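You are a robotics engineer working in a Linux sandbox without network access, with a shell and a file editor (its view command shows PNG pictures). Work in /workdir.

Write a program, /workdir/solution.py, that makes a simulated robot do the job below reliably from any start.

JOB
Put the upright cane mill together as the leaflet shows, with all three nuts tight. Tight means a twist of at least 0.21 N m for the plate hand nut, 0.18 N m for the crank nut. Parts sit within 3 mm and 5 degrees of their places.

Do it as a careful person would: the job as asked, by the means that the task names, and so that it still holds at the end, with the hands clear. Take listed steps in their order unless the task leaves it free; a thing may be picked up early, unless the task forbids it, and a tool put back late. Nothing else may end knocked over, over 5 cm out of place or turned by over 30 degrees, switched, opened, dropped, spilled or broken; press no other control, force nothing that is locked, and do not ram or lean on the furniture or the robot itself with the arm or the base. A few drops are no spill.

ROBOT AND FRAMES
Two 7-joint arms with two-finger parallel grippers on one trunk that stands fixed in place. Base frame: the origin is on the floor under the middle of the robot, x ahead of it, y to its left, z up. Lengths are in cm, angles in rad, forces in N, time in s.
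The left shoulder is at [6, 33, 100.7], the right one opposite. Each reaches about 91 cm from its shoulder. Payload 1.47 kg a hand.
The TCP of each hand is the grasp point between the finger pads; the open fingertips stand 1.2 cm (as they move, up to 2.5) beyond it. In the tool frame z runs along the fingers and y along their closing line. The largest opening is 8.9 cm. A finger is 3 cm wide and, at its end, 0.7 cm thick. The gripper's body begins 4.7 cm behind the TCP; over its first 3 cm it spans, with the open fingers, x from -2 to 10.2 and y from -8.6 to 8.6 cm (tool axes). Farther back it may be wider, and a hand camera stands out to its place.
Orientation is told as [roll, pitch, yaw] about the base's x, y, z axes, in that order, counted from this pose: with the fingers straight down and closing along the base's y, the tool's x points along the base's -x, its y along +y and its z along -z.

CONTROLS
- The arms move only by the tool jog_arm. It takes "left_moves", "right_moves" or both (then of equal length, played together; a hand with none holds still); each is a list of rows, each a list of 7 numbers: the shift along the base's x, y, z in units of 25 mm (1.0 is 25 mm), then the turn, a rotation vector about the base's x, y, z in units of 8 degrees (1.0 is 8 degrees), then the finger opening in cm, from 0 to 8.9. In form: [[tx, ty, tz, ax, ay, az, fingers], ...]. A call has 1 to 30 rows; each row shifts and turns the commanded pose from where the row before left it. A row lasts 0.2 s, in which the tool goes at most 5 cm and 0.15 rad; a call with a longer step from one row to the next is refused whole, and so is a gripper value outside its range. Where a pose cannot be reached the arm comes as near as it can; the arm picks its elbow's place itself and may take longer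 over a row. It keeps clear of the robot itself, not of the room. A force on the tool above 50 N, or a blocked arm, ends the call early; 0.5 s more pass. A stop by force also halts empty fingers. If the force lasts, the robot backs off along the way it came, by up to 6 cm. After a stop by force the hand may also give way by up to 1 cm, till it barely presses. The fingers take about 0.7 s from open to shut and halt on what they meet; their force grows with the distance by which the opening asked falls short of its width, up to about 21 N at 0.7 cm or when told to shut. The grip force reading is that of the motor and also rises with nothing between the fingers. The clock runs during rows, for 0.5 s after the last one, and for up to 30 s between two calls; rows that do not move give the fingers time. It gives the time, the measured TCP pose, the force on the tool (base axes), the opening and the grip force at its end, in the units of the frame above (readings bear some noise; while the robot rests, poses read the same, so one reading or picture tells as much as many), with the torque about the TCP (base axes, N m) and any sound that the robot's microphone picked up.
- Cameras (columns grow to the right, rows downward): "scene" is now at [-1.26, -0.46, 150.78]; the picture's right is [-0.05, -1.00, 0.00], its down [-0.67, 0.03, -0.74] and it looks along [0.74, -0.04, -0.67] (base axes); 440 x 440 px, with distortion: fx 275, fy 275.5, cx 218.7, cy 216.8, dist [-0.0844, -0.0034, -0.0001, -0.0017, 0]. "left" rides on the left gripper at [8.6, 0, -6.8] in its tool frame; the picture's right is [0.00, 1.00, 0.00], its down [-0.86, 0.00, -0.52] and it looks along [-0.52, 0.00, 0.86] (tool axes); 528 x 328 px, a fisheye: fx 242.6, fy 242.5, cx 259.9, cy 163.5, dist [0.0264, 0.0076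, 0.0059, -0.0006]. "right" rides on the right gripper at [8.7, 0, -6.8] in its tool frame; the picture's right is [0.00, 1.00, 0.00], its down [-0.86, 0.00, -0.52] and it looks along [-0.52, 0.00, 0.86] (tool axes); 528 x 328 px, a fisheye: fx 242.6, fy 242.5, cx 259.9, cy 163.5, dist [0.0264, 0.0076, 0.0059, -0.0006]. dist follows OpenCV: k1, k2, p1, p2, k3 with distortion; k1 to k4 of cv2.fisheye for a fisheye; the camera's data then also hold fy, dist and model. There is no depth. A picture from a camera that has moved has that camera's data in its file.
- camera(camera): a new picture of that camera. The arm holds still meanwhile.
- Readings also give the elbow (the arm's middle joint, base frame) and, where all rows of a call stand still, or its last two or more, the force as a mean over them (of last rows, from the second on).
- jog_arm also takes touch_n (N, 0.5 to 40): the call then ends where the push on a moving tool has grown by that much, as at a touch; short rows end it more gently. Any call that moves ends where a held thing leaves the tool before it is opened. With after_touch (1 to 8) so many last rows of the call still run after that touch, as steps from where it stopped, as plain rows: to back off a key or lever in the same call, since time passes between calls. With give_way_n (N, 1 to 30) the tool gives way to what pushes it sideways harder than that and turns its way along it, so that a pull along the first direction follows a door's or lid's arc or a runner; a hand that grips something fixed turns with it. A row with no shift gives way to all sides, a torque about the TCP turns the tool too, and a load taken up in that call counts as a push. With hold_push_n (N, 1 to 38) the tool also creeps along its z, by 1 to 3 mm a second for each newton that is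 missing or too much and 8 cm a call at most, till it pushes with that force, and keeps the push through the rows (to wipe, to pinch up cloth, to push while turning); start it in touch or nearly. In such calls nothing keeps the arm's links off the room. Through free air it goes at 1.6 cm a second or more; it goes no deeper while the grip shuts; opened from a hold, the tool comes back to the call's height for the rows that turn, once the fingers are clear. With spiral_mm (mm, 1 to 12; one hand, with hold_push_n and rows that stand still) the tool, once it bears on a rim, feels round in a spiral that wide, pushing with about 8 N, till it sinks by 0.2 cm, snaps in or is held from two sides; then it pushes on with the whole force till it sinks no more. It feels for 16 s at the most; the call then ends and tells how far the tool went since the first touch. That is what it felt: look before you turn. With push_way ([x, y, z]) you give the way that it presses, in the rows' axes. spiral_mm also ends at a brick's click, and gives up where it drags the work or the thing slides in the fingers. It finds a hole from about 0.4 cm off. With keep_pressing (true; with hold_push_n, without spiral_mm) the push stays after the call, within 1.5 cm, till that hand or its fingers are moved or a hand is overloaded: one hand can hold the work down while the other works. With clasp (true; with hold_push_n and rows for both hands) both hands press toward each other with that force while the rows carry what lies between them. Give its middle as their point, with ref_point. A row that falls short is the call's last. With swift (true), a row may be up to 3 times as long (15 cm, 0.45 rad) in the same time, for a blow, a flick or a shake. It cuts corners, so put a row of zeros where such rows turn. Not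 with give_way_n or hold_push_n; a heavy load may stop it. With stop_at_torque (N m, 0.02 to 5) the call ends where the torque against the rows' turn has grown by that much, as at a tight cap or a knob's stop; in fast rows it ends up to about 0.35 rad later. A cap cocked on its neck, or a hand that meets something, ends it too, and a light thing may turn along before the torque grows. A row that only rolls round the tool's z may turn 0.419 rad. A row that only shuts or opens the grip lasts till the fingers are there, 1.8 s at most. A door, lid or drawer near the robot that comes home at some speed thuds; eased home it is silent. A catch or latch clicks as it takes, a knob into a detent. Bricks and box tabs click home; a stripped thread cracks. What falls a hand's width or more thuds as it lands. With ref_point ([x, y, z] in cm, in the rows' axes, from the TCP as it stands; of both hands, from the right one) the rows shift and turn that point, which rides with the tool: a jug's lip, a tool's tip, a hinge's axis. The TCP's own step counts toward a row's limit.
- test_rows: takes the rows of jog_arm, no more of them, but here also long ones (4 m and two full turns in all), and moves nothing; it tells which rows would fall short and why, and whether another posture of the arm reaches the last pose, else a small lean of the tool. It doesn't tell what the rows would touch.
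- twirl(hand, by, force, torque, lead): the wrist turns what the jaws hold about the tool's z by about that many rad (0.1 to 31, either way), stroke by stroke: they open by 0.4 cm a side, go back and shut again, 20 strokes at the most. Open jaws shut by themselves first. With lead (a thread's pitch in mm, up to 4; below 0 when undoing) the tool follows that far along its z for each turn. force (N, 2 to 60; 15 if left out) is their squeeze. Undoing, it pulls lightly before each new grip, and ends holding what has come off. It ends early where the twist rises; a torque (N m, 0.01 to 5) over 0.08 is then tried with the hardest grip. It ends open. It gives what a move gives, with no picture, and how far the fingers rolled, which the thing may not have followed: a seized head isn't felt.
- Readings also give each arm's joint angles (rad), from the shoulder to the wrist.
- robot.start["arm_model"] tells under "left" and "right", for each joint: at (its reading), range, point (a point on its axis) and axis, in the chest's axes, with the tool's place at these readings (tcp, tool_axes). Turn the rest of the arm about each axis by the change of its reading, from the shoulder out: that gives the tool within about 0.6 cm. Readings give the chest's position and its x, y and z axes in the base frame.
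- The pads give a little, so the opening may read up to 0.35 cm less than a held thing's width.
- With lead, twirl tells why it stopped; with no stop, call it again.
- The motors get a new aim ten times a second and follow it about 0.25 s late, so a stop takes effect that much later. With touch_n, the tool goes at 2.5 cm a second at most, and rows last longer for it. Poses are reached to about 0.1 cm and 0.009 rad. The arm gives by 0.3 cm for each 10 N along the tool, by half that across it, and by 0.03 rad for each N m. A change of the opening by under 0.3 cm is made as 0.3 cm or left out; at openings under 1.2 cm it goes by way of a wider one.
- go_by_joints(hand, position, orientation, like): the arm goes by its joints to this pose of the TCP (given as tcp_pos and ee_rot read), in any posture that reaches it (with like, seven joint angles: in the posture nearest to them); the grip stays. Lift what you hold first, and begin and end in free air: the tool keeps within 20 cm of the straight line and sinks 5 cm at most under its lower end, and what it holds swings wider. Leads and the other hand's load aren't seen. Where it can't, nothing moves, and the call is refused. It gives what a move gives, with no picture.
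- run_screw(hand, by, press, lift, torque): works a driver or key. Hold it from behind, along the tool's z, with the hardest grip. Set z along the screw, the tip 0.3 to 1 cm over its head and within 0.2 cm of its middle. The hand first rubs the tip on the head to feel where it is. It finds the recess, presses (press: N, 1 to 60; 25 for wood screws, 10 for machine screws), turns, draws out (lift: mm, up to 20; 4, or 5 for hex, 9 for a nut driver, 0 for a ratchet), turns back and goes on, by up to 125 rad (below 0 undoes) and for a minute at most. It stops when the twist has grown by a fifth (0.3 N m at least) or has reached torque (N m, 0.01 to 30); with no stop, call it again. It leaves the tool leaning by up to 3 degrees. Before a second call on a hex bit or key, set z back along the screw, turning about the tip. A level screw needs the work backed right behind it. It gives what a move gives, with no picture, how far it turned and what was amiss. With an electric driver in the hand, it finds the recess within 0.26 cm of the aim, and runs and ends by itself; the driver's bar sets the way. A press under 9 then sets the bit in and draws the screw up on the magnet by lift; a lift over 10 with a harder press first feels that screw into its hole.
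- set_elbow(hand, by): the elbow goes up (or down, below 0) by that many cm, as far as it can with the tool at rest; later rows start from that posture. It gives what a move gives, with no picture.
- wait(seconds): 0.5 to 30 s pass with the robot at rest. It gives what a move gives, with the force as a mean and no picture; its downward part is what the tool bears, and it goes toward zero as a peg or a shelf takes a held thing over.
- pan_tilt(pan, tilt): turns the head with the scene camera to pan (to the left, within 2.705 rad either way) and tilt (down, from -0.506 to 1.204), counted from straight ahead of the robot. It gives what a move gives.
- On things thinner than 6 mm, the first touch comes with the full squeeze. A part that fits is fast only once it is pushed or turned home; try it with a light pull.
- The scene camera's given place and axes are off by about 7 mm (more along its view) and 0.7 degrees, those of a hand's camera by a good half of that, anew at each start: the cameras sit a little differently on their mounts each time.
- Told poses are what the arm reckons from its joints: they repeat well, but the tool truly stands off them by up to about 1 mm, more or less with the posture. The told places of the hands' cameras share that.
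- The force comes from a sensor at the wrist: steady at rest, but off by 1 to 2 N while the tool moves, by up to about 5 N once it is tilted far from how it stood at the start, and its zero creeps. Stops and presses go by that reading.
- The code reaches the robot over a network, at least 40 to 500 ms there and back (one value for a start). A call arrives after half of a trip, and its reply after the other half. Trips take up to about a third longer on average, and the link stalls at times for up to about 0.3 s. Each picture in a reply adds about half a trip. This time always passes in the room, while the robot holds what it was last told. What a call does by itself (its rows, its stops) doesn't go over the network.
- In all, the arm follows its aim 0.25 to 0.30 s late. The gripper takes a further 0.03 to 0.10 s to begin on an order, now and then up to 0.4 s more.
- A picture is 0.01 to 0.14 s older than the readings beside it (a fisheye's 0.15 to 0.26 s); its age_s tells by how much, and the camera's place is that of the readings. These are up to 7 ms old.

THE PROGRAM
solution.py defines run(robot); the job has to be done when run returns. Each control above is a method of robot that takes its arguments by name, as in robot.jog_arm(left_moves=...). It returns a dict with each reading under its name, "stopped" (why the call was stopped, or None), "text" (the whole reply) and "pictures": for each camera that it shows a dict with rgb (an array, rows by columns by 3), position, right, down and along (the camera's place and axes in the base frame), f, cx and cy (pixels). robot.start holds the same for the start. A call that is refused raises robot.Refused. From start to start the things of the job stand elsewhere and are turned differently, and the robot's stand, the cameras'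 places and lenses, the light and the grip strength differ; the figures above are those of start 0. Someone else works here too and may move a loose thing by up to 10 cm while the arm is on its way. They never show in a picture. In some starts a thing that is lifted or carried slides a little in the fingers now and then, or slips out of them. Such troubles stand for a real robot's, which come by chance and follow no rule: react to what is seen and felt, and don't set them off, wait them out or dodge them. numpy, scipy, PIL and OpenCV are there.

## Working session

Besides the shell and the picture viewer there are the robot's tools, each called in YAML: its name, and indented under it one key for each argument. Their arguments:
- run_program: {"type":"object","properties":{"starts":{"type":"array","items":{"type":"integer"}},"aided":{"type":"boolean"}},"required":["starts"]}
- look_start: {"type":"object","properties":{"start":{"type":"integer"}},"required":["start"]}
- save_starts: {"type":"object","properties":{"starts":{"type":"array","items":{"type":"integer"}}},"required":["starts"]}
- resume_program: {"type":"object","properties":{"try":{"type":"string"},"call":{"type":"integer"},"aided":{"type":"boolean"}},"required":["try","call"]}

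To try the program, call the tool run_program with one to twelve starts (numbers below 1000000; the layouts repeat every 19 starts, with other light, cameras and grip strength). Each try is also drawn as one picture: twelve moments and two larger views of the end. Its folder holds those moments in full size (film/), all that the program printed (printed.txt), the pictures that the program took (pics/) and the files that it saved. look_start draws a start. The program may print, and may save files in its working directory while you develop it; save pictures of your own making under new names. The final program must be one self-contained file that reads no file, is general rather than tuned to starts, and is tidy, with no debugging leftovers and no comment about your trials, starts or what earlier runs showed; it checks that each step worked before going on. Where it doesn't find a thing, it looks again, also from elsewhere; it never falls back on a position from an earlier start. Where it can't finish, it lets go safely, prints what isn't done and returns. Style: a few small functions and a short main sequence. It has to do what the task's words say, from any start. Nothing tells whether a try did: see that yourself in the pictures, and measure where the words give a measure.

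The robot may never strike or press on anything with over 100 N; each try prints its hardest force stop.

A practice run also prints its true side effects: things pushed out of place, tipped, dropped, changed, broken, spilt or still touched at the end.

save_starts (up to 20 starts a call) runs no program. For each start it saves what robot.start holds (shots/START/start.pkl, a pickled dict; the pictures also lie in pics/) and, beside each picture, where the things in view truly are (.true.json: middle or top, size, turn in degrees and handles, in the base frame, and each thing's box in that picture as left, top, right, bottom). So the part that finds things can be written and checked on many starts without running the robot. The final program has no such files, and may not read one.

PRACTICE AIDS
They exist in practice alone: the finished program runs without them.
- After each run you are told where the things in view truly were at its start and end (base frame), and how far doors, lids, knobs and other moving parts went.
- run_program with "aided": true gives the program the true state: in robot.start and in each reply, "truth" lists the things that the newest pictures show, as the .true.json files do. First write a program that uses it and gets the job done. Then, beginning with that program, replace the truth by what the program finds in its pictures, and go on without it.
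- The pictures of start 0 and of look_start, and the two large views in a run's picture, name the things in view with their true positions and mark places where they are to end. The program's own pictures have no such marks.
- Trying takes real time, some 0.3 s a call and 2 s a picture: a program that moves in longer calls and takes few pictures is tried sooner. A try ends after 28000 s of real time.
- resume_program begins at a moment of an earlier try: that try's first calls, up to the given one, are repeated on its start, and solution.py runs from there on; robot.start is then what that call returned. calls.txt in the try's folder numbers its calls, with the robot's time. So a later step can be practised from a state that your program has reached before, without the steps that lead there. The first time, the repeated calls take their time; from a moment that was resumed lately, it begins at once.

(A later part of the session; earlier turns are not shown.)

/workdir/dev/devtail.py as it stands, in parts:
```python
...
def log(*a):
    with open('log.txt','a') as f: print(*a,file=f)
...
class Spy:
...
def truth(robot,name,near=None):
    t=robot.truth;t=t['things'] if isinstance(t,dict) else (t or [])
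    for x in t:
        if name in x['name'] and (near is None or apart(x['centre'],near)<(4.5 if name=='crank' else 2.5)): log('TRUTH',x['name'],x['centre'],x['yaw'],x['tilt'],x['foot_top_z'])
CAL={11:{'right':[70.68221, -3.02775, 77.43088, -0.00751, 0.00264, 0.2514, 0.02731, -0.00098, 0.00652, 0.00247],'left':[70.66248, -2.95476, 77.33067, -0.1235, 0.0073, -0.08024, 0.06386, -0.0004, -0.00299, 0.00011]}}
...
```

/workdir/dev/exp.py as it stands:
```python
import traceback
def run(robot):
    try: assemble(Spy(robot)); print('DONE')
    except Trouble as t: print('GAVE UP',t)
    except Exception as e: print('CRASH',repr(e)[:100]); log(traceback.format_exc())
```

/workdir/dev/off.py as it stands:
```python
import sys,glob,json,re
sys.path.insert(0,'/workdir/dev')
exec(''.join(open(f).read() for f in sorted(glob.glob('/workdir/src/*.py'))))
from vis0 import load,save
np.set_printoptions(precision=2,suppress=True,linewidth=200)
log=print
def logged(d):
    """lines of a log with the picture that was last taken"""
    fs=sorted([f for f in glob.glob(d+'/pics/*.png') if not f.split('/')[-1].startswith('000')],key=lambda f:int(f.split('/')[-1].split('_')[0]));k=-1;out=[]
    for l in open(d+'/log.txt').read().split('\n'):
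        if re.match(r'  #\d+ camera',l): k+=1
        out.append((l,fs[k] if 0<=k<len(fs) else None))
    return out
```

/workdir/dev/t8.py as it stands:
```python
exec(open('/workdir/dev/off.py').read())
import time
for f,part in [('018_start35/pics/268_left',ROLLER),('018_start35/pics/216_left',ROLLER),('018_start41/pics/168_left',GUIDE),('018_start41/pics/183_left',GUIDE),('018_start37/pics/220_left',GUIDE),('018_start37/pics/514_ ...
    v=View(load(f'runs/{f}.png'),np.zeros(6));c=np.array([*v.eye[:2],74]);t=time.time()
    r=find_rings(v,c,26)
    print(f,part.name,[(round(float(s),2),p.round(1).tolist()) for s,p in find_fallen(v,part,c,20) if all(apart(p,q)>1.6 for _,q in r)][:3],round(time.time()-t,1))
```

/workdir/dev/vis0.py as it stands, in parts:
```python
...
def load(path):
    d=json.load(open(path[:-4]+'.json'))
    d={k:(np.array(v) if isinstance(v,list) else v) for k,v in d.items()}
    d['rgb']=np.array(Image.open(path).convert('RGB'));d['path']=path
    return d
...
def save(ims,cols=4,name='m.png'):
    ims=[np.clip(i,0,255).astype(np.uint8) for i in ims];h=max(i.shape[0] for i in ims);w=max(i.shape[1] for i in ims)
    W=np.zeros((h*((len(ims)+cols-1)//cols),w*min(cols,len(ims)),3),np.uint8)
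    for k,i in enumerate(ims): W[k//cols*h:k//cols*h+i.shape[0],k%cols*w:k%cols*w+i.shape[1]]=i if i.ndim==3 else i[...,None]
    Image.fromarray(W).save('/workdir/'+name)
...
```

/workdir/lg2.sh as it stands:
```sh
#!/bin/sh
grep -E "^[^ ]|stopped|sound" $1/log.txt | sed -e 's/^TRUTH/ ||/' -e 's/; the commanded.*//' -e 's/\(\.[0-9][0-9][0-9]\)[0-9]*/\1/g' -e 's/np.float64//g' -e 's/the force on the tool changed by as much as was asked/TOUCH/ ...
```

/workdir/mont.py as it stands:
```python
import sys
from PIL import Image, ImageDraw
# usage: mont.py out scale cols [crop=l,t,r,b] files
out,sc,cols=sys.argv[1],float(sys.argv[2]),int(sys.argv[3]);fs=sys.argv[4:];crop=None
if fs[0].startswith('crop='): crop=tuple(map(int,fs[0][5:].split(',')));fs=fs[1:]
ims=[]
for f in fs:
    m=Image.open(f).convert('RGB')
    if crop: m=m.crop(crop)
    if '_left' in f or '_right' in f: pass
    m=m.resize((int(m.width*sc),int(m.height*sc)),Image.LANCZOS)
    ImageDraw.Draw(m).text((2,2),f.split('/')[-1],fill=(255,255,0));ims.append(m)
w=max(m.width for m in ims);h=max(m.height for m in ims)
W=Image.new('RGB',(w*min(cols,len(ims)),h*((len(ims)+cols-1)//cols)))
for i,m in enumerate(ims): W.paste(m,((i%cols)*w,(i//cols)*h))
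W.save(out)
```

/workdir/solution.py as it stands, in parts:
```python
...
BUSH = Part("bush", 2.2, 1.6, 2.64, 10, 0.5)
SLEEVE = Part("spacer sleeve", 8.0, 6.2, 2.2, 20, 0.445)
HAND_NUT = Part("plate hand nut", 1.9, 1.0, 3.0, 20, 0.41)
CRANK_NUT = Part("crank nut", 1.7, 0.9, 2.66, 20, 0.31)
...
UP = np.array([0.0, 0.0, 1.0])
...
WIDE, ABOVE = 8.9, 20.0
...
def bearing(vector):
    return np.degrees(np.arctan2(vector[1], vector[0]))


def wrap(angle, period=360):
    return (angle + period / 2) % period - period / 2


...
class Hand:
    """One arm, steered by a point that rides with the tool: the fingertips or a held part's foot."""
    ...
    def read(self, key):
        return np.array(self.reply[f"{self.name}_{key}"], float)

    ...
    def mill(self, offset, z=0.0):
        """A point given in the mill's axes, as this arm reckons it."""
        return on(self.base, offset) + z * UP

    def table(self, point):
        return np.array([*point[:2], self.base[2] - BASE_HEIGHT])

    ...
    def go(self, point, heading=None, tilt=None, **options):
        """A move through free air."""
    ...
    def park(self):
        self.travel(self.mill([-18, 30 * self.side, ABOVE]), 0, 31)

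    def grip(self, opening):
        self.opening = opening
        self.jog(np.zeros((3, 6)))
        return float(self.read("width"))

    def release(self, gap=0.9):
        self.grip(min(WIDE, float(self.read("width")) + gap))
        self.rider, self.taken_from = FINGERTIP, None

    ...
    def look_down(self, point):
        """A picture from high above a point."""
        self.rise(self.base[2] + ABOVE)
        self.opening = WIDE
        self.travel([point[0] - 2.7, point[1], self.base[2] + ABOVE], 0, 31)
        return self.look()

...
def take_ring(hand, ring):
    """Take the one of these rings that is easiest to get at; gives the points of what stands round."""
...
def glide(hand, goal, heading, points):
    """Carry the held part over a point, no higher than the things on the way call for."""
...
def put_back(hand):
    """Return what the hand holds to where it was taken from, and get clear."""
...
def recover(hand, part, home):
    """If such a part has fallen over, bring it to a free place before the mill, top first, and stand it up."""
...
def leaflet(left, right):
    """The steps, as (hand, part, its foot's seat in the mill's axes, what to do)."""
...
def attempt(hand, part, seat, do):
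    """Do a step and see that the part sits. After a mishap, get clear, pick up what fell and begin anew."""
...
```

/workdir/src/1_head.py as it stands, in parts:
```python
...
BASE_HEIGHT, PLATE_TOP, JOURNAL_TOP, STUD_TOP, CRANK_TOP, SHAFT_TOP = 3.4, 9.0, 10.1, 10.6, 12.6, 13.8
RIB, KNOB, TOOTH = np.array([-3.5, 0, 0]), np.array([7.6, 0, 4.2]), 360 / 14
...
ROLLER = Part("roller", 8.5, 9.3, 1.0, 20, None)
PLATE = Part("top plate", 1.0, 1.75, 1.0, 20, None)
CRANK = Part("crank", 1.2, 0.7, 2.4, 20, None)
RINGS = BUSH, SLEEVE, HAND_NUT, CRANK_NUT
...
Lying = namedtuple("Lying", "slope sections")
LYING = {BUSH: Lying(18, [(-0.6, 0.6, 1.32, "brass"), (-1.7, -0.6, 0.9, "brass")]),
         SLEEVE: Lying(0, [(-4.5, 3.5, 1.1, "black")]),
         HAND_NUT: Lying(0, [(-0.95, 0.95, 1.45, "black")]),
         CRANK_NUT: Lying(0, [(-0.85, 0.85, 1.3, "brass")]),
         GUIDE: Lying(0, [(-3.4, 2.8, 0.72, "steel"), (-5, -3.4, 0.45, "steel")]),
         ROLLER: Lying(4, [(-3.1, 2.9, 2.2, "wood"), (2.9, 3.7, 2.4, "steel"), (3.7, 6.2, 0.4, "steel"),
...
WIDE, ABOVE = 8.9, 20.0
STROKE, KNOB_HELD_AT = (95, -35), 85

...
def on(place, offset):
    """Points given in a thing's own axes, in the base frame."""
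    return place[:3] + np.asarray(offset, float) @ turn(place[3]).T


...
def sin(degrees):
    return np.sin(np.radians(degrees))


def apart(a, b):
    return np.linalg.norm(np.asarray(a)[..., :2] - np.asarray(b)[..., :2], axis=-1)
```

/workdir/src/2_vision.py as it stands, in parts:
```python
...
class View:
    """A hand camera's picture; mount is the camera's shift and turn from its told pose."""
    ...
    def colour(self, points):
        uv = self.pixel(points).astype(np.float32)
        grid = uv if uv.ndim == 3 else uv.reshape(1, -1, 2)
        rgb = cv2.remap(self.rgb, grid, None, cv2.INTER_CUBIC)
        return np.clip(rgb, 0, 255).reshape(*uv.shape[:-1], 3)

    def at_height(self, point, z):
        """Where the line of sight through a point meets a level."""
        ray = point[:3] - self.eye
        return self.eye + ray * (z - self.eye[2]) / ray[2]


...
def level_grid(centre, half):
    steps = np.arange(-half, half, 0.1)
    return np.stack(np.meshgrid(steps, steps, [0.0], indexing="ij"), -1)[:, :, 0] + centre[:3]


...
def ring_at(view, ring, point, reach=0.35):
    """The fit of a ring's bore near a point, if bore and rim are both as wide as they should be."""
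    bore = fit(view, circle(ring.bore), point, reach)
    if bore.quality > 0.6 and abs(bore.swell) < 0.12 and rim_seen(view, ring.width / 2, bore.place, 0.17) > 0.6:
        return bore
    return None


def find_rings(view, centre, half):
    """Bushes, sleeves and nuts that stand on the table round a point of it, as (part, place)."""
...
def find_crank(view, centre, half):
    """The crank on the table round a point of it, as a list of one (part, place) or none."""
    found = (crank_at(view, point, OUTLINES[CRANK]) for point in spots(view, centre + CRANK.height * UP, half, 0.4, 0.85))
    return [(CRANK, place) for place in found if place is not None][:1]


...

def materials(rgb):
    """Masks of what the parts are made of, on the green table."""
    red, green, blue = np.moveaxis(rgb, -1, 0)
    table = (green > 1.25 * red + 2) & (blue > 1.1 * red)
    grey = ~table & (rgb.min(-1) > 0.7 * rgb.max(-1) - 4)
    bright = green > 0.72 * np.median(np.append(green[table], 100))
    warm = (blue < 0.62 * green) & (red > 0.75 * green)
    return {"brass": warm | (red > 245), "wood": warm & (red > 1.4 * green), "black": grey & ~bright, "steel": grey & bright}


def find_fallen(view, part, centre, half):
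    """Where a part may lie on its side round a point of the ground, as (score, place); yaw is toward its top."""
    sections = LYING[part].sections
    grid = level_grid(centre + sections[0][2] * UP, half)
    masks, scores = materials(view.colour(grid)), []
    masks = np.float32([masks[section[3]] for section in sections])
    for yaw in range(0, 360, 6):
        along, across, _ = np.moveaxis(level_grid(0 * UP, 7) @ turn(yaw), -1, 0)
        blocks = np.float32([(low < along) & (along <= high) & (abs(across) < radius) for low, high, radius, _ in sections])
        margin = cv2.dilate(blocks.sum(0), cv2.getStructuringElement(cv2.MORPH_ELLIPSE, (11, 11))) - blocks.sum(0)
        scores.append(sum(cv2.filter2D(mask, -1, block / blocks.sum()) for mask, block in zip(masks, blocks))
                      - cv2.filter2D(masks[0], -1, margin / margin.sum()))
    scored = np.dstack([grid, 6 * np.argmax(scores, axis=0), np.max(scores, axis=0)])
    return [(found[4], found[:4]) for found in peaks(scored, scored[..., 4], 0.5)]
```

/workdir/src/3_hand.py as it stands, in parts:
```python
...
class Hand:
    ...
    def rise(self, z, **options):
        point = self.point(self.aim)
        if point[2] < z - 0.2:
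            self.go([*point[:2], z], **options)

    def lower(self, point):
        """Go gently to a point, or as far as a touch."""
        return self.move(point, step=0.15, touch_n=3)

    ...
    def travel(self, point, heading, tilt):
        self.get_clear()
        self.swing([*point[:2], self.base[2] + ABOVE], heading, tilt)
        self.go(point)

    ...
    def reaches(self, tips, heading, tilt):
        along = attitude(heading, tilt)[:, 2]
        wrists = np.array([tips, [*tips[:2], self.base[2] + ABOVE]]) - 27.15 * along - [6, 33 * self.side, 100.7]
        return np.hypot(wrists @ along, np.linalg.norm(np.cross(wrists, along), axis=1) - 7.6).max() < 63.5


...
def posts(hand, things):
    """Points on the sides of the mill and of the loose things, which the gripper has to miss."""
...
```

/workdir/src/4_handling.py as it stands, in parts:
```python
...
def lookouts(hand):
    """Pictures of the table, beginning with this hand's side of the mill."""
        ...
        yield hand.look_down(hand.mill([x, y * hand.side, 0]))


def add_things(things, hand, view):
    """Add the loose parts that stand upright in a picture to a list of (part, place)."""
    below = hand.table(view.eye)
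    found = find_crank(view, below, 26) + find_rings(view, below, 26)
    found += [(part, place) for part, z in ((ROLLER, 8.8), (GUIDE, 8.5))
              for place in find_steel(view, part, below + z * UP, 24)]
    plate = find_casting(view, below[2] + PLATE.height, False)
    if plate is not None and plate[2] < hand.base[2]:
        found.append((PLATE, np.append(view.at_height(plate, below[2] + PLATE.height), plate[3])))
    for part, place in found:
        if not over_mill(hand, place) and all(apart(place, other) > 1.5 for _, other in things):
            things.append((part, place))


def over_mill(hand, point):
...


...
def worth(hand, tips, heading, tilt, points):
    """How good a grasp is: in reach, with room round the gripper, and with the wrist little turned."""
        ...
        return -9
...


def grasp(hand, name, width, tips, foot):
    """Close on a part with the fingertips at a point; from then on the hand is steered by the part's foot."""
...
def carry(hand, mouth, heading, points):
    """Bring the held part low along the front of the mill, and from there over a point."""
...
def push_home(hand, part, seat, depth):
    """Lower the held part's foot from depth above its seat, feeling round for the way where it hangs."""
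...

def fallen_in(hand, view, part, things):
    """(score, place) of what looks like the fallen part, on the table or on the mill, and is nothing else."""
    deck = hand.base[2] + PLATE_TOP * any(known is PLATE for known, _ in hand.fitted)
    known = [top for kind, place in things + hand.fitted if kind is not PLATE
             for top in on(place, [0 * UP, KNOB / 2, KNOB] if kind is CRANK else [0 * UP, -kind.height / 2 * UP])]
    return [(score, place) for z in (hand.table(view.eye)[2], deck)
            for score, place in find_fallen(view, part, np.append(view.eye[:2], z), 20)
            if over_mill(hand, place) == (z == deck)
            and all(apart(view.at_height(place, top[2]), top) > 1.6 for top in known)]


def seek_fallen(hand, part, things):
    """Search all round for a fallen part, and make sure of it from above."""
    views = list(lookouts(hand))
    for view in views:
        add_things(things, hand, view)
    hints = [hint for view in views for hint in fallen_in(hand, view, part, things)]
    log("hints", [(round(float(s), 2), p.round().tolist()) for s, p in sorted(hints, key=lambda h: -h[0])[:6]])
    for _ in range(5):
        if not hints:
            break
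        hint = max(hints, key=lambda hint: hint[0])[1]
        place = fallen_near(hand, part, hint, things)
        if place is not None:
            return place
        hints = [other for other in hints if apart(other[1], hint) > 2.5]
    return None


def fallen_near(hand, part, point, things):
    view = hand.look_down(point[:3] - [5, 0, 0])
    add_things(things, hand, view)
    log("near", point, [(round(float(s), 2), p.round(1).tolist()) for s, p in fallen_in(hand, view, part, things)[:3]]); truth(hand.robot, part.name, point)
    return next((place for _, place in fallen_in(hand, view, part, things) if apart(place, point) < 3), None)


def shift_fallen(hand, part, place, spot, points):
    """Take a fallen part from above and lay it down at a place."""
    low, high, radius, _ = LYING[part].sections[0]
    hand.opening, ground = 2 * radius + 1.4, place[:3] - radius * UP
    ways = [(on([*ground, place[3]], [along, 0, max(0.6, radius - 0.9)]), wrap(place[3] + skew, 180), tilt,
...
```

```bash
cd /workdir && python3 - <<'EOF'
p='src/2_vision.py';s=open(p).read()
s=s.replace('''        blocks = np.float32([(low < along) & (along <= high) & (abs(across) < radius) for low, high, radius, _ in sections])''','''        blocks = np.float32([(low < along) & (along <= high) & (abs(across) < radius + 0.1)
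                             for low, high, radius, _ in sections])''')
open(p,'w').write(s)
p='dev/devtail.py';s=open(p).read()
s=s[:s.index('CAL={11')]+'''def alltruth(robot,test):
    t=robot.truth;t=t['things'] if isinstance(t,dict) else (t or [])
    for x in t:
        if test(x): log('TRUTH',x['name'],x['centre'],x['yaw'],x['tilt'],x['foot_top_z'])
def restore(robot):
    hs=[];fitted=[]
    for n,c in zip(('right','left'),RESUME['cal']):
        h=Hand(robot,n,fitted);c=np.array(c);h.base,h.mount=c[:4],c[4:]
        h.heading=wrap(bearing(h.aim[1][:,1])+90);h.tilt=np.degrees(np.arcsin(h.aim[1][2,0]));h.opening=0 if h.read('grip_force')>10 else min(8.9,float(h.read('width')));hs.append(h)
    steps=leaflet(hs[1],hs[0])
    for h,part,seat,do in steps[:RESUME['done']]: fitted.append((part,np.append(h.mill(seat,part.height),h.base[3])))
    return hs[1],hs[0],steps[RESUME['done']:]
import traceback
def run(robot):
    try: main(Spy(robot)); print('DONE')
    except Trouble as t: print('GAVE UP',t)
    except Exception as e: print('CRASH',repr(e)[:100]); log(traceback.format_exc())
'''
open(p,'w').write(s)
EOF
cat > mkres.py <<'EOF'
# mkres.py run steps_done [cal run]: writes dev/resume.py, prints the call to resume from
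import sys,re
L=open(sys.argv[1]+'/log.txt').read().split('\n');n=int(sys.argv[2])
cal=[eval(l[l.rindex('['):]) for l in L if l.startswith('cal ')]
st=[l for l in L if re.match(r'STEP .* 0 \d+$',l)]
open('dev/resume.py','w').write(f'RESUME={dict(cal=cal,done=n)}\n');print(st[n])
EOF
cat > build.sh <<'EOF'
#!/bin/sh
cd /workdir; cat src/*.py dev/devtail.py dev/resume.py ${1:-dev/exp.py} > solution.py; python3 -m py_compile solution.py
EOF
echo "main=assemble" > dev/exp_all.py
cat > dev/exp_on.py <<'EOF'
def main(robot):
    left,right,steps=restore(robot)
    for hand, steps in itertools.groupby(steps, key=lambda step: step[0]):
        for _, part, seat, do in steps:
            attempt(hand, part, hand.mill(seat), do)
        hand.park()
EOF
cat > dev/exp_fallr.py <<'EOF'
def topple(hand,part,xy,heading,points):
    t=hand.table(xy)
    glide(hand,t,heading,points)
    hand.go(t+4*UP,heading,-35,swing=5) if part is not SLEEVE else hand.go(t+2*UP,heading,-15,swing=5)
    hand.release(3);hand.grip(WIDE)
    hand.look_down(t-[5,0,0]);log('TOPPLED');alltruth(hand.robot,lambda x:x['tilt']>8 and x['name']!='leaflet')
def main(robot):
    left,right,steps=restore(robot)
    for part,xy,hd in (SLEEVE,[54,-16],-80),(HAND_NUT,[55,-15],40),(CRANK_NUT,[54,6],-30),(BUSH,[64,-17],10):
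        try:
            topple(right,part,xy,hd,take_ring(right,part))
            recover(right,part,None)
        except (Trouble,robot.Refused) as t:
            log('TROUBLE',t,robot.n);put_back(right)
        log('AFTER');alltruth(robot,lambda x:x['tilt']>8 and x['name']!='leaflet')
EOF
python3 dev/t8.py | cut -c1-170; python3 mkres.py runs/021_start24 3; ./build.sh dev/exp_fallr.py
```

```text
018_start35/pics/268_left roller [(0.82, [57.0, -13.0, 76.2, 264.0]), (0.55, [73.0, -3.0, 76.2, 0.0])] 2.0
018_start35/pics/216_left roller [] 1.9
018_start41/pics/168_left cane guide [(0.81, [60.7, -5.7, 74.7, 258.0])] 1.3
018_start41/pics/183_left cane guide [(0.81, [60.8, -5.8, 74.7, 258.0]), (0.69, [61.2, -3.7, 74.7, 84.0])] 1.3
018_start37/pics/220_left cane guide [(0.83, [60.5, -8.4, 74.7, 282.0]), (0.73, [60.1, -6.4, 74.7, 102.0]), (0.51, [78.2, -15.8, 74.7, 270.0])] 1.2
018_start37/pics/514_right bush [(0.74, [74.0, -22.0, 75.3, 108.0])] 1.3
018_start37/pics/511_right bush [(0.67, [74.7, -22.5, 75.3, 336.0])] 1.2
018_start40/pics/097_right bush [(0.75, [59.6, -12.9, 75.3, 108.0])] 1.3
018_start40/pics/101_right bush [(0.73, [59.5, -13.0, 75.3, 108.0]), (0.73, [59.7, -12.9, 75.3, 108.0])] 1.3
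018_start40/pics/430_right bush [(0.72, [59.1, -13.3, 75.3, 174.0]), (0.72, [51.6, 11.1, 75.3, 174.0]), (0.72, [60.1, -13.2, 75.3, 342.0])] 1.3
018_start40/pics/101_right spacer sleeve [(0.53, [58.3, -43.7, 75.1, 270.0]), (0.53, [58.3, -42.7, 75.1, 90.0])] 0.9
018_start40/pics/101_right plate hand nut [(0.56, [58.3, -44.0, 75.4, 0.0])] 0.9
017_start38/pics/166_left roller [] 2.0
017_start24/pics/169_left roller [(0.61, [71.3, 37.9, 76.2, 78.0]), (0.52, [71.6, 28.9, 76.2, 30.0])] 2.0
017_start38/pics/166_left cane guide [(0.52, [81.4, 14.9, 74.7, 84.0]), (0.52, [81.4, 15.0, 74.7, 84.0]), (0.52, [81.4, 15.1, 74.7, 84.0])] 1.3
STEP cane guide 0 127
```

resume_program:
  try: "021_start24"
  call: 127
  aided: true

```text
start 24: the program ran to its end; ended at 682 s after 210 calls; force stops 1, the hardest at 91 N; side effects: none; picture: runs/022_start24/film.png
truly, at the start (base frame, cm): brass bush middle [57.0, -9.8, 75.1], turned -117.0 degrees; brass bush middle [51.9, -30.1, 75.1], turned -90.0 degrees; brass bush middle [56.6, -26.2, 75.1], turned -92.0 degrees; brass bush middle [62.7, -23.1, 75.1], turned -95.0 degrees; brass bush middle [58.7, -18.0, 75.1], turned -68.0 degrees; brass bush middle [64.0, -31.7, 75.1], turned -66.0 degrees; driving roller middle [71.0, 37.5, 81.7], turned -90.0 degrees; side roller middle [71.0, 29.0, 79.9], turned -90.0 degrees; side roller middle [71.0, 20.5, 79.9], turned -90.0 degrees; cane guide middle [71.1, 14.2, 78.6], turned -90.0 degrees; spacer sleeve middle [58.1, -41.3, 78.0], turned -101.0 degrees; spacer sleeve middle [56.7, -32.8, 78.0], turned -64.0 degrees; mill top plate middle [56.7, 20.2, 75.5], turned -90.0 degrees; mill crank middle [75.3, -26.9, 76.7], turned -81.0 degrees; plate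 hand nut middle [70.6, -18.3, 74.9], turned -90.0 degrees; plate hand nut middle [69.3, -25.5, 74.9], turned -122.0 degrees
truly, at the end (base frame, cm): brass bush middle [70.6, -3.0, 77.3], turned -116.0 degrees; brass bush middle [67.5, -6.8, 77.3], turned -90.0 degrees; brass bush middle [56.6, -26.2, 75.1], turned -92.0 degrees; brass bush middle [62.7, -23.1, 75.1], turned -95.0 degrees; brass bush middle [58.8, -18.0, 75.1], turned -71.0 degrees; brass bush middle [67.4, 0.8, 77.3], turned -71.0 degrees; driving roller middle [71.0, 37.5, 81.7], turned -90.0 degrees; side roller middle [71.0, 29.0, 79.9], turned -90.0 degrees; side roller middle [71.0, 20.5, 79.9], turned -90.0 degrees; cane guide middle [71.1, 14.2, 78.6], turned -90.0 degrees; spacer sleeve middle [49.9, -22.0, 75.0], turned -1.0 degrees; spacer sleeve middle [56.7, -32.8, 78.0], turned -64.0 degrees; mill top plate middle [56.7, 20.2, 75.5], turned -90.0 degrees; mill crank middle [75.6, -27.8, 76.7], turned -81.0 degrees; plate hand nut middle [70.6, -18.3, 74.9], turned -90.0 degrees; plate hand nut middle [50.9, -16.4, 75.4], turned 74.0 degrees
DONE
```

```bash
cd /workdir && ./lg2.sh runs/022_start24 330
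```

```text
survey 1 bbbcknnss
grasp spacer sleeve [ 58.11 -41.27  73.95] 0.0 [-2.11  0.    8.28]
TOPPLED || spacer sleeve [50.0, -21.9, 75.0] -1.0 90 [73.6, 76.5]
hints [(0.84, [63.0, -66.0, 75.0, 180.0]), (0.84, [64.0, -66.0, 75.0, 0.0]), (0.76, [66.0, -66.0, 75.0, 0.0]), (0.76, [67.0, -66.0, 75.0, 0.0]), (0.75, [78.0, -66.0, 75.0, 0.0]), (0.75, [77.0, -66.0, 75.0, 180.0])]
near [ 63.13 -66.08  75.05 180.  ] []
near [ 66.43 -66.08  75.05   0.  ] []
near [ 78.33 -66.08  75.05   0.  ] [(0.54, [86.6, -66.6, 75.1, 0.0]), (0.54, [85.6, -66.6, 75.1, 180.0]), (0.51, [61.8, -50.3, 75.1, 198.0])]
near [ 74.03 -66.08  75.05 180.  ] [(0.56, [83.7, -66.6, 75.1, 0.0]), (0.56, [82.7, -66.6, 75.1, 180.0]), (0.51, [58.4, -50.0, 75.1, 18.0])]
near [ 69.73 -66.08  75.05   0.  ] [(0.51, [79.8, -66.6, 75.1, 180.0]), (0.51, [80.8, -66.6, 75.1, 0.0])]
AFTER || spacer sleeve [50.0, -21.9, 75.0] -1.0 90 [73.6, 76.5]
survey 1 bbbcknns
grasp plate hand nut [ 69.27 -25.46  73.95] 0.0 [-0.38  0.    3.41]
TOPPLED || spacer sleeve [49.9, -22.0, 75.0] -1.0 90 [73.6, 76.5] || plate hand nut [50.9, -16.4, 75.4] 74.0 90 [73.4, 77.3]
hints [(0.65, [49.0, -29.0, 75.0, 0.0]), (0.63, [49.0, -30.0, 75.0, 0.0]), (0.62, [49.0, -34.0, 75.0, 0.0]), (0.62, [49.0, -34.0, 75.0, 0.0]), (0.59, [49.0, -43.0, 75.0, 6.0]), (0.58, [49.0, -32.0, 75.0, 0.0])]
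near [ 48.86 -28.53  75.4    0.  ] [(0.6, [50.9, -16.4, 75.4, 168.0]), (0.58, [49.9, -19.4, 75.4, 0.0]), (0.53, [49.9, -24.4, 75.4, 0.0])]
near [ 48.96 -33.83  75.4    0.  ] [(0.6, [51.0, -16.3, 75.4, 168.0]), (0.57, [50.0, -19.3, 75.4, 0.0]), (0.5, [49.9, -24.5, 75.4, 0.0])]
near [ 48.86 -42.53  75.4    6.  ] [(0.56, [49.8, -24.6, 75.4, 0.0])]
near [ 54.92 -65.84  75.4  162.  ] []
TROUBLE it found no way there; nothing moved 123
AFTER || spacer sleeve [49.9, -22.0, 75.0] -1.0 90 [73.6, 76.5] || plate hand nut [50.9, -16.4, 75.4] 74.0 90 [73.4, 77.3]
survey 1 bbbckns
grasp crank nut [ 72.94 -40.49  73.95] 0.0 [-0.32  0.    3.31]
TOPPLED || spacer sleeve [49.9, -22.0, 75.0] -1.0 90 [73.6, 76.5] || plate hand nut [50.9, -16.4, 75.4] 74.0 90 [73.4, 77.3]
hints [(0.67, [52.0, 10.0, 75.0, 24.0]), (0.65, [51.0, 10.0, 75.0, 66.0]), (0.65, [52.0, 10.0, 75.0, 66.0]), (0.65, [52.0, 10.0, 75.0, 66.0]), (0.65, [52.0, 10.0, 75.0, 156.0]), (0.59, [58.0, -66.0, 75.0, 84.0])]
near [51.61 10.2  75.25 24.  ] []
near [ 57.97 -65.71  75.25  84.  ] []
near [ 75.14 -24.84  75.25   6.  ] [(0.66, [75.0, -24.9, 75.3, 6.0])]
shift [ 74.61 -24.97  74.55] 6.0 20 -1.801
  #184 jog r t628.6 [73.84 -25.02 77.77] [-0.002 0.351 -3.042] F[1.3 0.8 0.1] T[-0.1 0.17 -0.04] w4.0 g0.1 {'touch_n': 6} @10 TOUCH
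TROUBLE the crank nut is not between the fingers 185
AFTER || spacer sleeve [49.9, -22.0, 75.0] -1.0 90 [73.6, 76.5] || plate hand nut [50.9, -16.4, 75.4] 74.0 90 [73.4, 77.3]
survey 1 bbbcns
grasp bush [ 58.68 -17.94  73.95] 0.0 [-0.31  0.    4.08]
  #202 jog r t662.2 [66.18 -16.81 81.53] [-0.019 -0.374 -2.952] F[0.2 0.3 0.2] T[-0.02 -0.03 0.02] w2.55 g27.9  right hand out of reach, approached as far as the arm can: row 9 (row 9: the arm is stretched; short by 0.3 cm and 0.052 rad) stops so far: 1, the hardest at 91 N @10 the force on the tool passed its limit at 91 N (the
TROUBLE @10 the force on the tool passed its limit at 91 N (the readings are from after the stop)
  #207 jog r t677.8 [58.34 -17.96 78.04] [-0.005 0.176 -3.14] F[0.8 0.7 0.3] T[-0.11 0.07 -0.02] w2.55 g27.6 {'touch_n': 3} stops so far: 1, the hardest at 91 N @27 TOUCH
AFTER || spacer sleeve [49.9, -22.0, 75.0] -1.0 90 [73.6, 76.5] || plate hand nut [50.9, -16.4, 75.4] 74.0 90 [73.4, 77.3]
```

```bash
cd /workdir && grep "#202" runs/022_start24/log.txt; grep -n "camera" runs/022_start24/log.txt | awk '{printf "%s ", $2}'; ls runs/022_start24/pics | grep png | tr '\n' ' '
```

```text
  #202 jog r t662.2 [66.18 -16.81 81.53] [-0.019 -0.374 -2.952] F[0.2 0.3 0.2] T[-0.02 -0.03 0.02] w2.55 g27.9  right hand out of reach, approached as far as the arm can: row 9 (row 9: the arm is stretched; short by 0.3 cm and 0.052 rad) stops so far: 1, the hardest at 91 N stopped in row 10 (right hand): the force on the tool passed its limit at 91 N (the readings are from after the stop); the commanded pose is now the measured one
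#3 #6 #9 #21 #24 #27 #30 #33 #36 #39 #42 #45 #48 #51 #54 #57 #60 #63 #66 #69 #72 #84 #87 #90 #93 #96 #99 #102 #105 #108 #111 #114 #117 #120 #123 #127 #130 #133 #145 #148 #151 #154 #157 #160 #163 #166 #169 #172 #175 #178 #181 #190 #193 #196 161_right.png 165_right.png 168_right.png 182_right.png 185_right.png 188_right.png 191_right.png 195_right.png 198_right.png 201_right.png 204_right.png 208_right.png 211_right.png 215_right.png 218_right.png 221_right.png 225_right.png 228_right.png 231_right.png 235_right.png 238_right.png 251_right.png 254_right.png 257_right.png 261_right.png 264_right.png 267_right.png 270_right.png 273_right.png 276_right.png 280_right.png 284_right.png 287_right.png 290_right.png 293_right.png 299_right.png 302_right.png 305_right.png 318_right.png 321_right.png 324_right.png 327_right.png 331_right.png 334_right.png 337_right.png 340_right.png 343_right.png 346_right.png 350_right.png 353_right.png 356_right.png 366_right.png 369_right.png 372_right.png 
```

```bash
cd /workdir && cat > dev/pic.py <<'EOF'
# pic.py run pattern : pictures at log lines
import sys
exec(open('/workdir/dev/off.py').read())
for l,f in logged(sys.argv[1]):
    if re.search(sys.argv[2],l): print(f) if len(sys.argv)>3 else print(f,l[:150])
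EOF
python3 dev/pic.py runs/022_start24 "TOPPLED|near .(51|. 75)|near . 75"; python3 mont.py m.png 1.5 2 $(python3 dev/pic.py runs/022_start24 "TOPPLED|near .(51|. 75)|near . 75" f | tail -4)
```

```text
runs/022_start24/pics/182_right.png TOPPLED
runs/022_start24/pics/251_right.png TOPPLED
runs/022_start24/pics/318_right.png TOPPLED
runs/022_start24/pics/350_right.png near [51.61 10.2  75.25 24.  ] []
runs/022_start24/pics/356_right.png near [ 75.14 -24.84  75.25   6.  ] [(0.66, [75.0, -24.9, 75.3, 6.0])]
```

View /workdir/m.png

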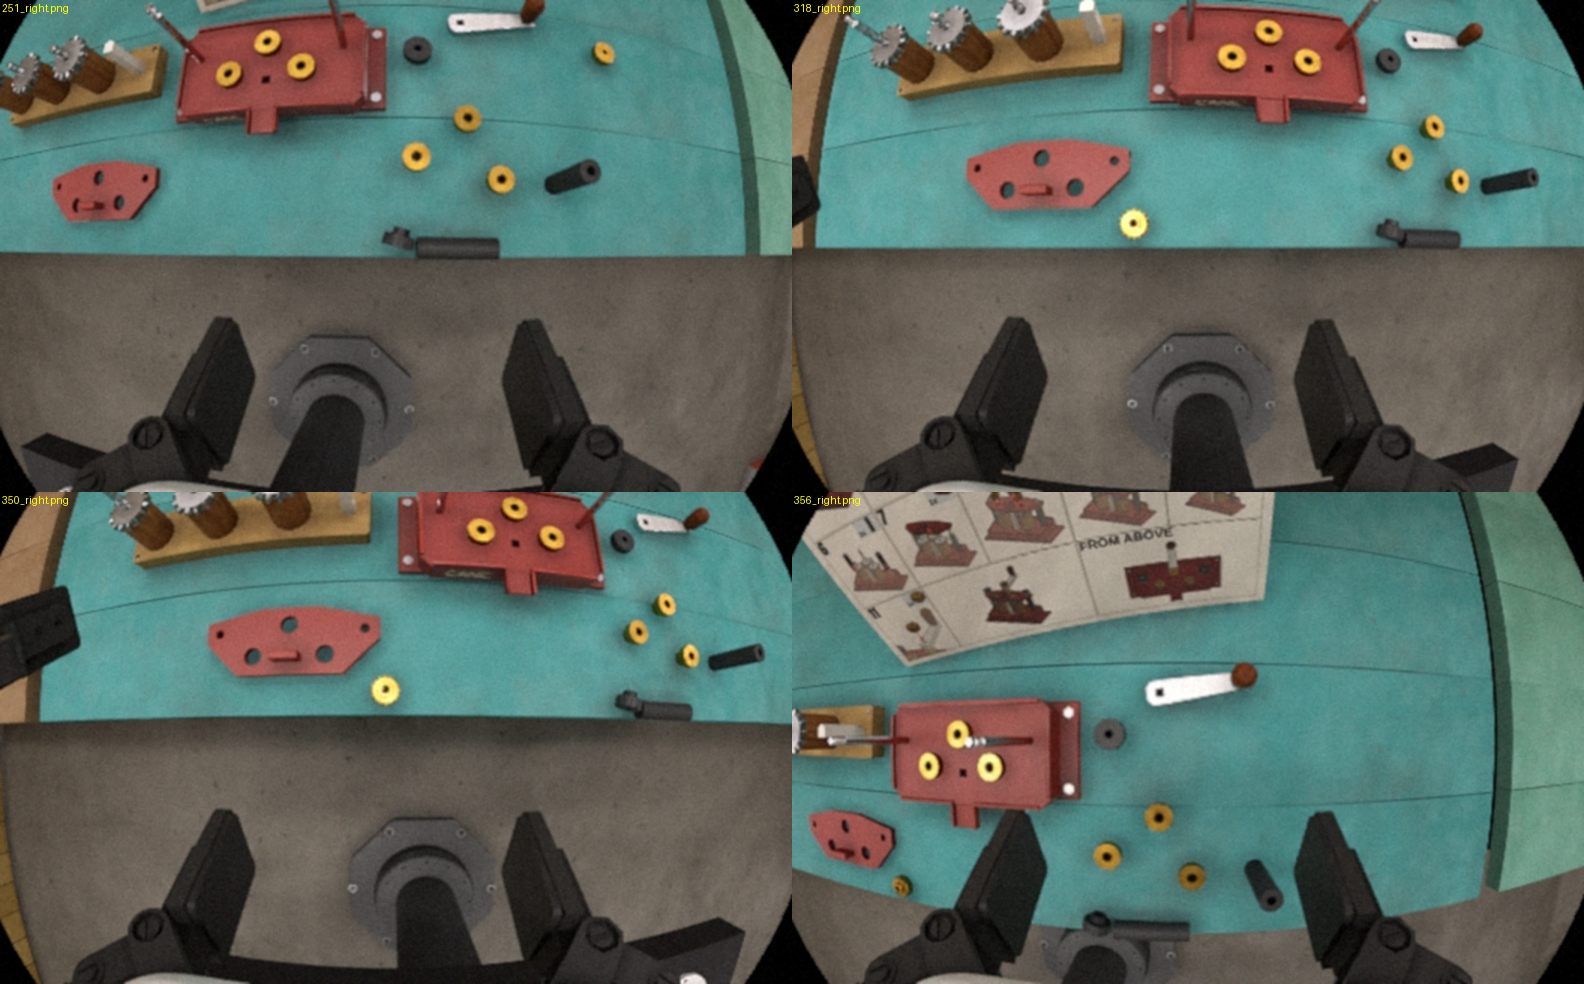

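```bash
cd /workdir
python3 - <<'EOF'
p='src/2_vision.py';s=open(p).read()
a=s.index('def materials(rgb):');b=s.index('def find_fallen')
s=s[:a]+'''def materials(rgb):
    """Masks of what the parts are made of, within the green table top."""
    red, green, blue = np.moveaxis(rgb, -1, 0)
    table = (green > 1.25 * red + 2) & (blue > 1.1 * red)
    bright = green > 0.72 * np.median(np.append(green[table], 100))
    grey = ~table & (rgb.min(-1) > 0.7 * rgb.max(-1) - 4)
    warm = (blue < 0.62 * green) & (red > 0.75 * green)
    top = cv2.morphologyEx(np.uint8(table & bright), cv2.MORPH_OPEN, np.ones((5, 5)))
    if top.any():
        top = cv2.dilate(cv2.fillConvexPoly(top, cv2.convexHull(cv2.findNonZero(top)), 1), np.ones((7, 7)))
    return {"brass": top * (warm | (red > 245)), "wood": top * (warm & (red > 1.4 * green)),
            "black": top * (grey & ~bright), "steel": top * (grey & bright)}


'''+s[b:]
open(p,'w').write(s)
EOF
cat > dev/t9.py <<'EOF'
exec(open('/workdir/dev/off.py').read())
ims=[]
M=np.array([0.48752, -0.22621, -0.26882, 0.00344, -0.00356, -0.00354])
for f,k,c in [('022_start24/pics/251_right','black',[52,-19,75.3]),('022_start24/pics/182_right','black',[52,-19,75.1]),('022_start24/pics/350_right','brass',[52,10,75.3]),('022_start24/pics/346_right','brass',[52,10,75.3]),('022_start24/pics/327_right','brass',[52,10,75.3])]:
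    v=View(load(f'runs/{f}.png'),M);g=level_grid(np.array(c),8);rgb=v.colour(g);m=materials(rgb)
    for im in [rgb,np.dstack([m[k]*255.]*3)]:
        ims.append(cv2.resize(im[::-1,::-1].astype(np.float32),(400,400),interpolation=cv2.INTER_NEAREST))
save(ims,4)
EOF
python3 dev/t9.py
```

```text
(no output)
```

View /workdir/m.png

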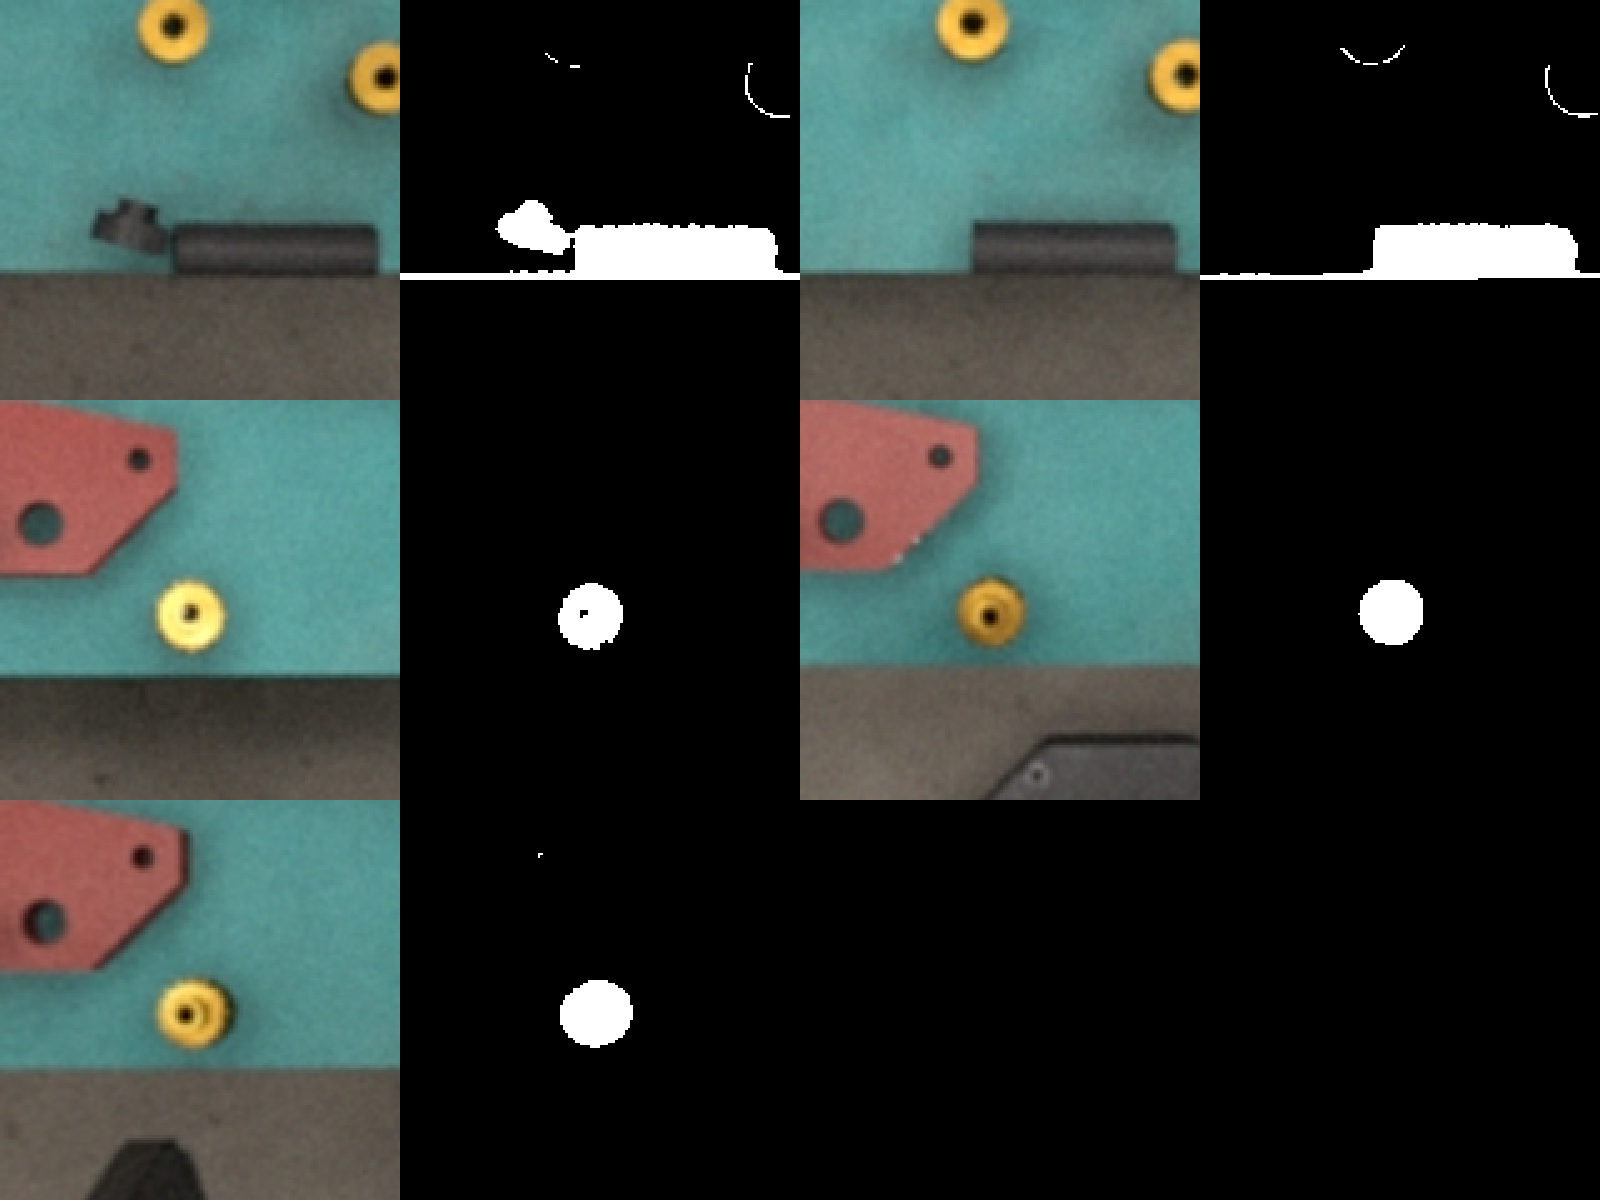

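```bash
cd /workdir && python3 - <<'EOF'
p='src/1_head.py';s=open(p).read()
s=s.replace('[(-4.5, 3.5, 1.1, "black")]','[(-4, 4, 1.1, "black")]').replace('[(-0.95, 0.95, 1.45, "black")]','[(-0.6, 0.6, 1.42, "black"), (-1.3, -0.6, 0.7, "black")]').replace('[(-0.85, 0.85, 1.3, "brass")]','[(-0.6, 0.6, 1.3, "brass"), (-1.2, -0.6, 0.62, "brass")]')
s=s.replace('[(-0.6, 0.6, 1.32, "brass"), (-1.7, -0.6, 0.9, "brass")]','[(-0.7, 0.7, 1.28, "brass"), (-1.7, -0.7, 0.85, "brass")]')
s=s.replace("STROKE, KNOB_HELD_AT = (95, -35), 85","STROKE, KNOB_HELD_AT, LAID_AT = (95, -35), 85, -160")
open(p,'w').write(s)
p='src/2_vision.py';s=open(p).read()
s=s.replace("top = cv2.dilate(cv2.fillConvexPoly(top, cv2.convexHull(cv2.findNonZero(top)), 1), np.ones((7, 7)))","cv2.fillConvexPoly(top, cv2.convexHull(cv2.findNonZero(top)), 1)")
open(p,'w').write(s)
p='src/4_handling.py';s=open(p).read()
s=s.replace('''def add_things(things, hand, view):
    """Add the loose parts that stand upright in a picture to a list of (part, place)."""
    below = hand.table(view.eye)
    found = find_crank(view, below, 26) + find_rings(view, below, 26)
''','''def add_things(things, hand, view, aslant=0):
    """Add the loose parts that stand in a picture to a list of (part, place).

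    From straight above, a ring that is upside down looks upright: those nearer than aslant are left out.
    """
    below = hand.table(view.eye)
    found = find_crank(view, below, 26)
    found += [(ring, place) for ring, place in find_rings(view, below, 26) if apart(place, below) >= aslant]
''')
a=s.index('def fallen_in(')
s=s[:a]+'''def fallen_in(hand, view, part, things):
    """(score, place) of what looks like the fallen part, on the table or on the mill, and is nothing else."""
    deck = hand.base[2] + PLATE_TOP * any(kind is PLATE for kind, _ in hand.fitted)
    known = [(point, 2.6 if kind is ROLLER else 1.6) for kind, place in things + hand.fitted if kind is not PLATE
             for point in on(place, np.linspace(0 * UP, KNOB if kind is CRANK else -kind.height * UP, 6))]
    return [(score, place) for z in (hand.table(view.eye)[2], deck)
            for score, place in find_fallen(view, part, np.append(view.eye[:2], z), 20)
            if over_mill(hand, place) == (z == deck) and apart(place, hand.base) < 55 and hand.reaches(place[:3], 0, 31)
            and all(apart(view.at_height(place, point[2]), point) > radius for point, radius in known)]


def fallen_near(hand, part, point, things):
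    """The places, one for each way it can be taken, of the part that lies or stands on its head near a point."""
    for y in 17 * hand.side, 0:
        view = hand.look_down(point[:3] + [-5, y, 0])
        add_things(things, hand, view, 15)
    log("near", point, [(round(float(s), 2), p.round(1).tolist()) for s, p in fallen_in(hand, view, part, things)[:3]]); truth(hand.robot, part.name, point)
    for _, place in fallen_in(hand, view, part, things):
        if apart(place, point) < 4:
            head = view.at_height(place, place[2] + part.height - part.width / 2)
            bore = ring_at(view, part, head, 0.6) if part.height < 3 else None
            if bore:
                log("upended", bore)
                return [np.array([*bore.place[:2], place[2], yaw]) for yaw in range(0, 360, 20)]
            return [place, place + [0, 0, 0, 180]] if part is SLEEVE else [place]
    return []


def seek_fallen(hand, part, things):
    """Search all round for a fallen part, and make sure of it from above."""
    views = list(lookouts(hand))
    for view in views:
        add_things(things, hand, view, 15)
    hints, tried = [hint for view in views for hint in fallen_in(hand, view, part, things)], []
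    log("hints", [(round(float(s), 2), p.round().tolist()) for s, p in sorted(hints, key=lambda h: -h[0])[:4]])
    for _, hint in sorted(hints, key=lambda hint: -hint[0]):
        if len(tried) < 4 and all(apart(hint, other) > 3 for other in tried):
            tried.append(hint)
            places = fallen_near(hand, part, hint, things)
            if places:
                return places
    return []


def shift_fallen(hand, part, places, spot, points):
    """Take a fallen part from above and lay it down at a place."""
    low, high, radius, _ = LYING[part].sections[0]
    hand.opening = 2 * radius + 1.4
    ways = [(on(place, [along, 0, max(0.6 - radius, -0.9)]), wrap(place[3] + skew), tilt,
             abs(along) / 10 + abs(skew % 180 and 0.8) + abs(tilt) / 100 + np.random.rand() / 3, place)
            for place in places for along in (0, low / 2, high / 2) for skew in (0, -20, 20, 180, 160, 200)
            for tilt in (20, 0, -20) if abs(wrap(place[3] + skew)) < 125]
    tips, heading, tilt, _, place = max(ways, key=lambda way: worth(hand, *way[:3], points) - way[3])
    log("shift", tips, heading, tilt, worth(hand, tips, heading, tilt, points))
    hand.travel(tips + (radius + 2.5) * UP, heading, tilt)
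    grasp(hand, part.name, 2 * radius, tips, place[:3] - radius * UP)
    backward = len(places) > 1 or abs(wrap(place[3] - heading)) > 90
    glide(hand, spot, wrap(spot[3] + 180 * backward), points)
    hand.lower(spot[:3] - 1.5 * UP)
    hand.release(1.6)


def stand_up(hand, part, place, home, points):
    """Take a fallen part with the fingers aslant and swing it upright, onto the table or into its hole in the rack."""
    slope, sections = LYING[part]
    radius, foot = sections[0][2], min(section[0] for section in sections)
    tips = on(place, [-0.7, 0, max(1.1 - radius, -0.7)])
    hand.opening = 2 * radius + 1.6
    hand.travel(tips + 4.5 * UP, wrap(place[3]), -40)
    grasp(hand, part.name, 2 * radius, tips, on(place, [foot, 0, foot * sin(slope)]))
    hand.rise(hand.table(place)[2] + 5, step=0.8)
    hand.go(hand.table(place) + 5 * UP, hand.base[3], 50 - slope, swing=5)
    if part in RINGS or not home:
        hand.lower(hand.table(place) - 0.5 * UP)
    else:
        carry(hand, home[0] + 2 * UP, hand.heading, points)
        push_home(hand, part, home[0], 2)
    hand.release(2.4)


def recover(hand, part, home):
    """If such a part has fallen over, lay it before the mill, its top toward the robot, and stand it up."""
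    things = []
    places = seek_fallen(hand, part, things)
    points = posts(hand, things)
    free = [hand.table(hand.mill([-15, y, 0])) for y in (0, 4, -4, 8, -8, 12 * hand.side, 16 * hand.side)]
    spot = np.append(max(free, key=lambda spot: min(5.5, apart(points, spot).min())), LAID_AT * hand.side)
    for _ in range(8):
        if not places:
            return
        ready = [place for place in places if apart(place, spot) < 2 and abs(wrap(place[3] - spot[3])) < 17]
        if ready:
            stand_up(hand, part, ready[0], home, points)
        else:
            shift_fallen(hand, part, places, spot, points)
        places = fallen_near(hand, part, spot, list(things))
'''
open(p,'w').write(s)
EOF
cat > dev/exp_rec.py <<'EOF'
def main(robot):
    left,right,steps=restore(robot)
    for part in SLEEVE,HAND_NUT,CRANK_NUT:
        try:
            recover(right,part,None)
        except (Trouble,robot.Refused) as t:
            log('TROUBLE',t,robot.n);put_back(right)
        log('AFTER');alltruth(robot,lambda x:x['tilt']>8 and x['name']!='leaflet')
EOF
sed -i "s/(4.5 if name=='crank' else 2.5)/(4.5 if name=='crank' else 3)/" dev/devtail.py; ./build.sh dev/exp_rec.py; grep -n "camera" runs/022_start24/calls.txt | sed -n '1p;60,90p' | cut -c1-60 | tr '\n' ';'
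```

```text
4:4 10.6 s camera;229:229 437.3 s camera;232:232 441.2 s camera;235:235 445.6 s camera;238:238 448.9 s camera;241:241 474.1 s camera;244:244 480.6 s camera;247:247 487.8 s camera;250:250 495.4 s camera;254:254 504.8 s camera;257:257 509.2 s camera;260:260 514.8 s camera;272:272 541.5 s camera;275:275 545.0 s camera;278:278 548.4 s camera;281:281 552.2 s camera;284:284 556.3 s camera;287:287 560.4 s camera;290:290 564.0 s camera;293:293 567.8 s camera;296:296 573.6 s camera;299:299 577.0 s camera;302:302 600.4 s camera;305:305 609.6 s camera;308:308 617.5 s camera;317:317 638.9 s camera;320:320 643.2 s camera;323:323 650.6 s camera;
```

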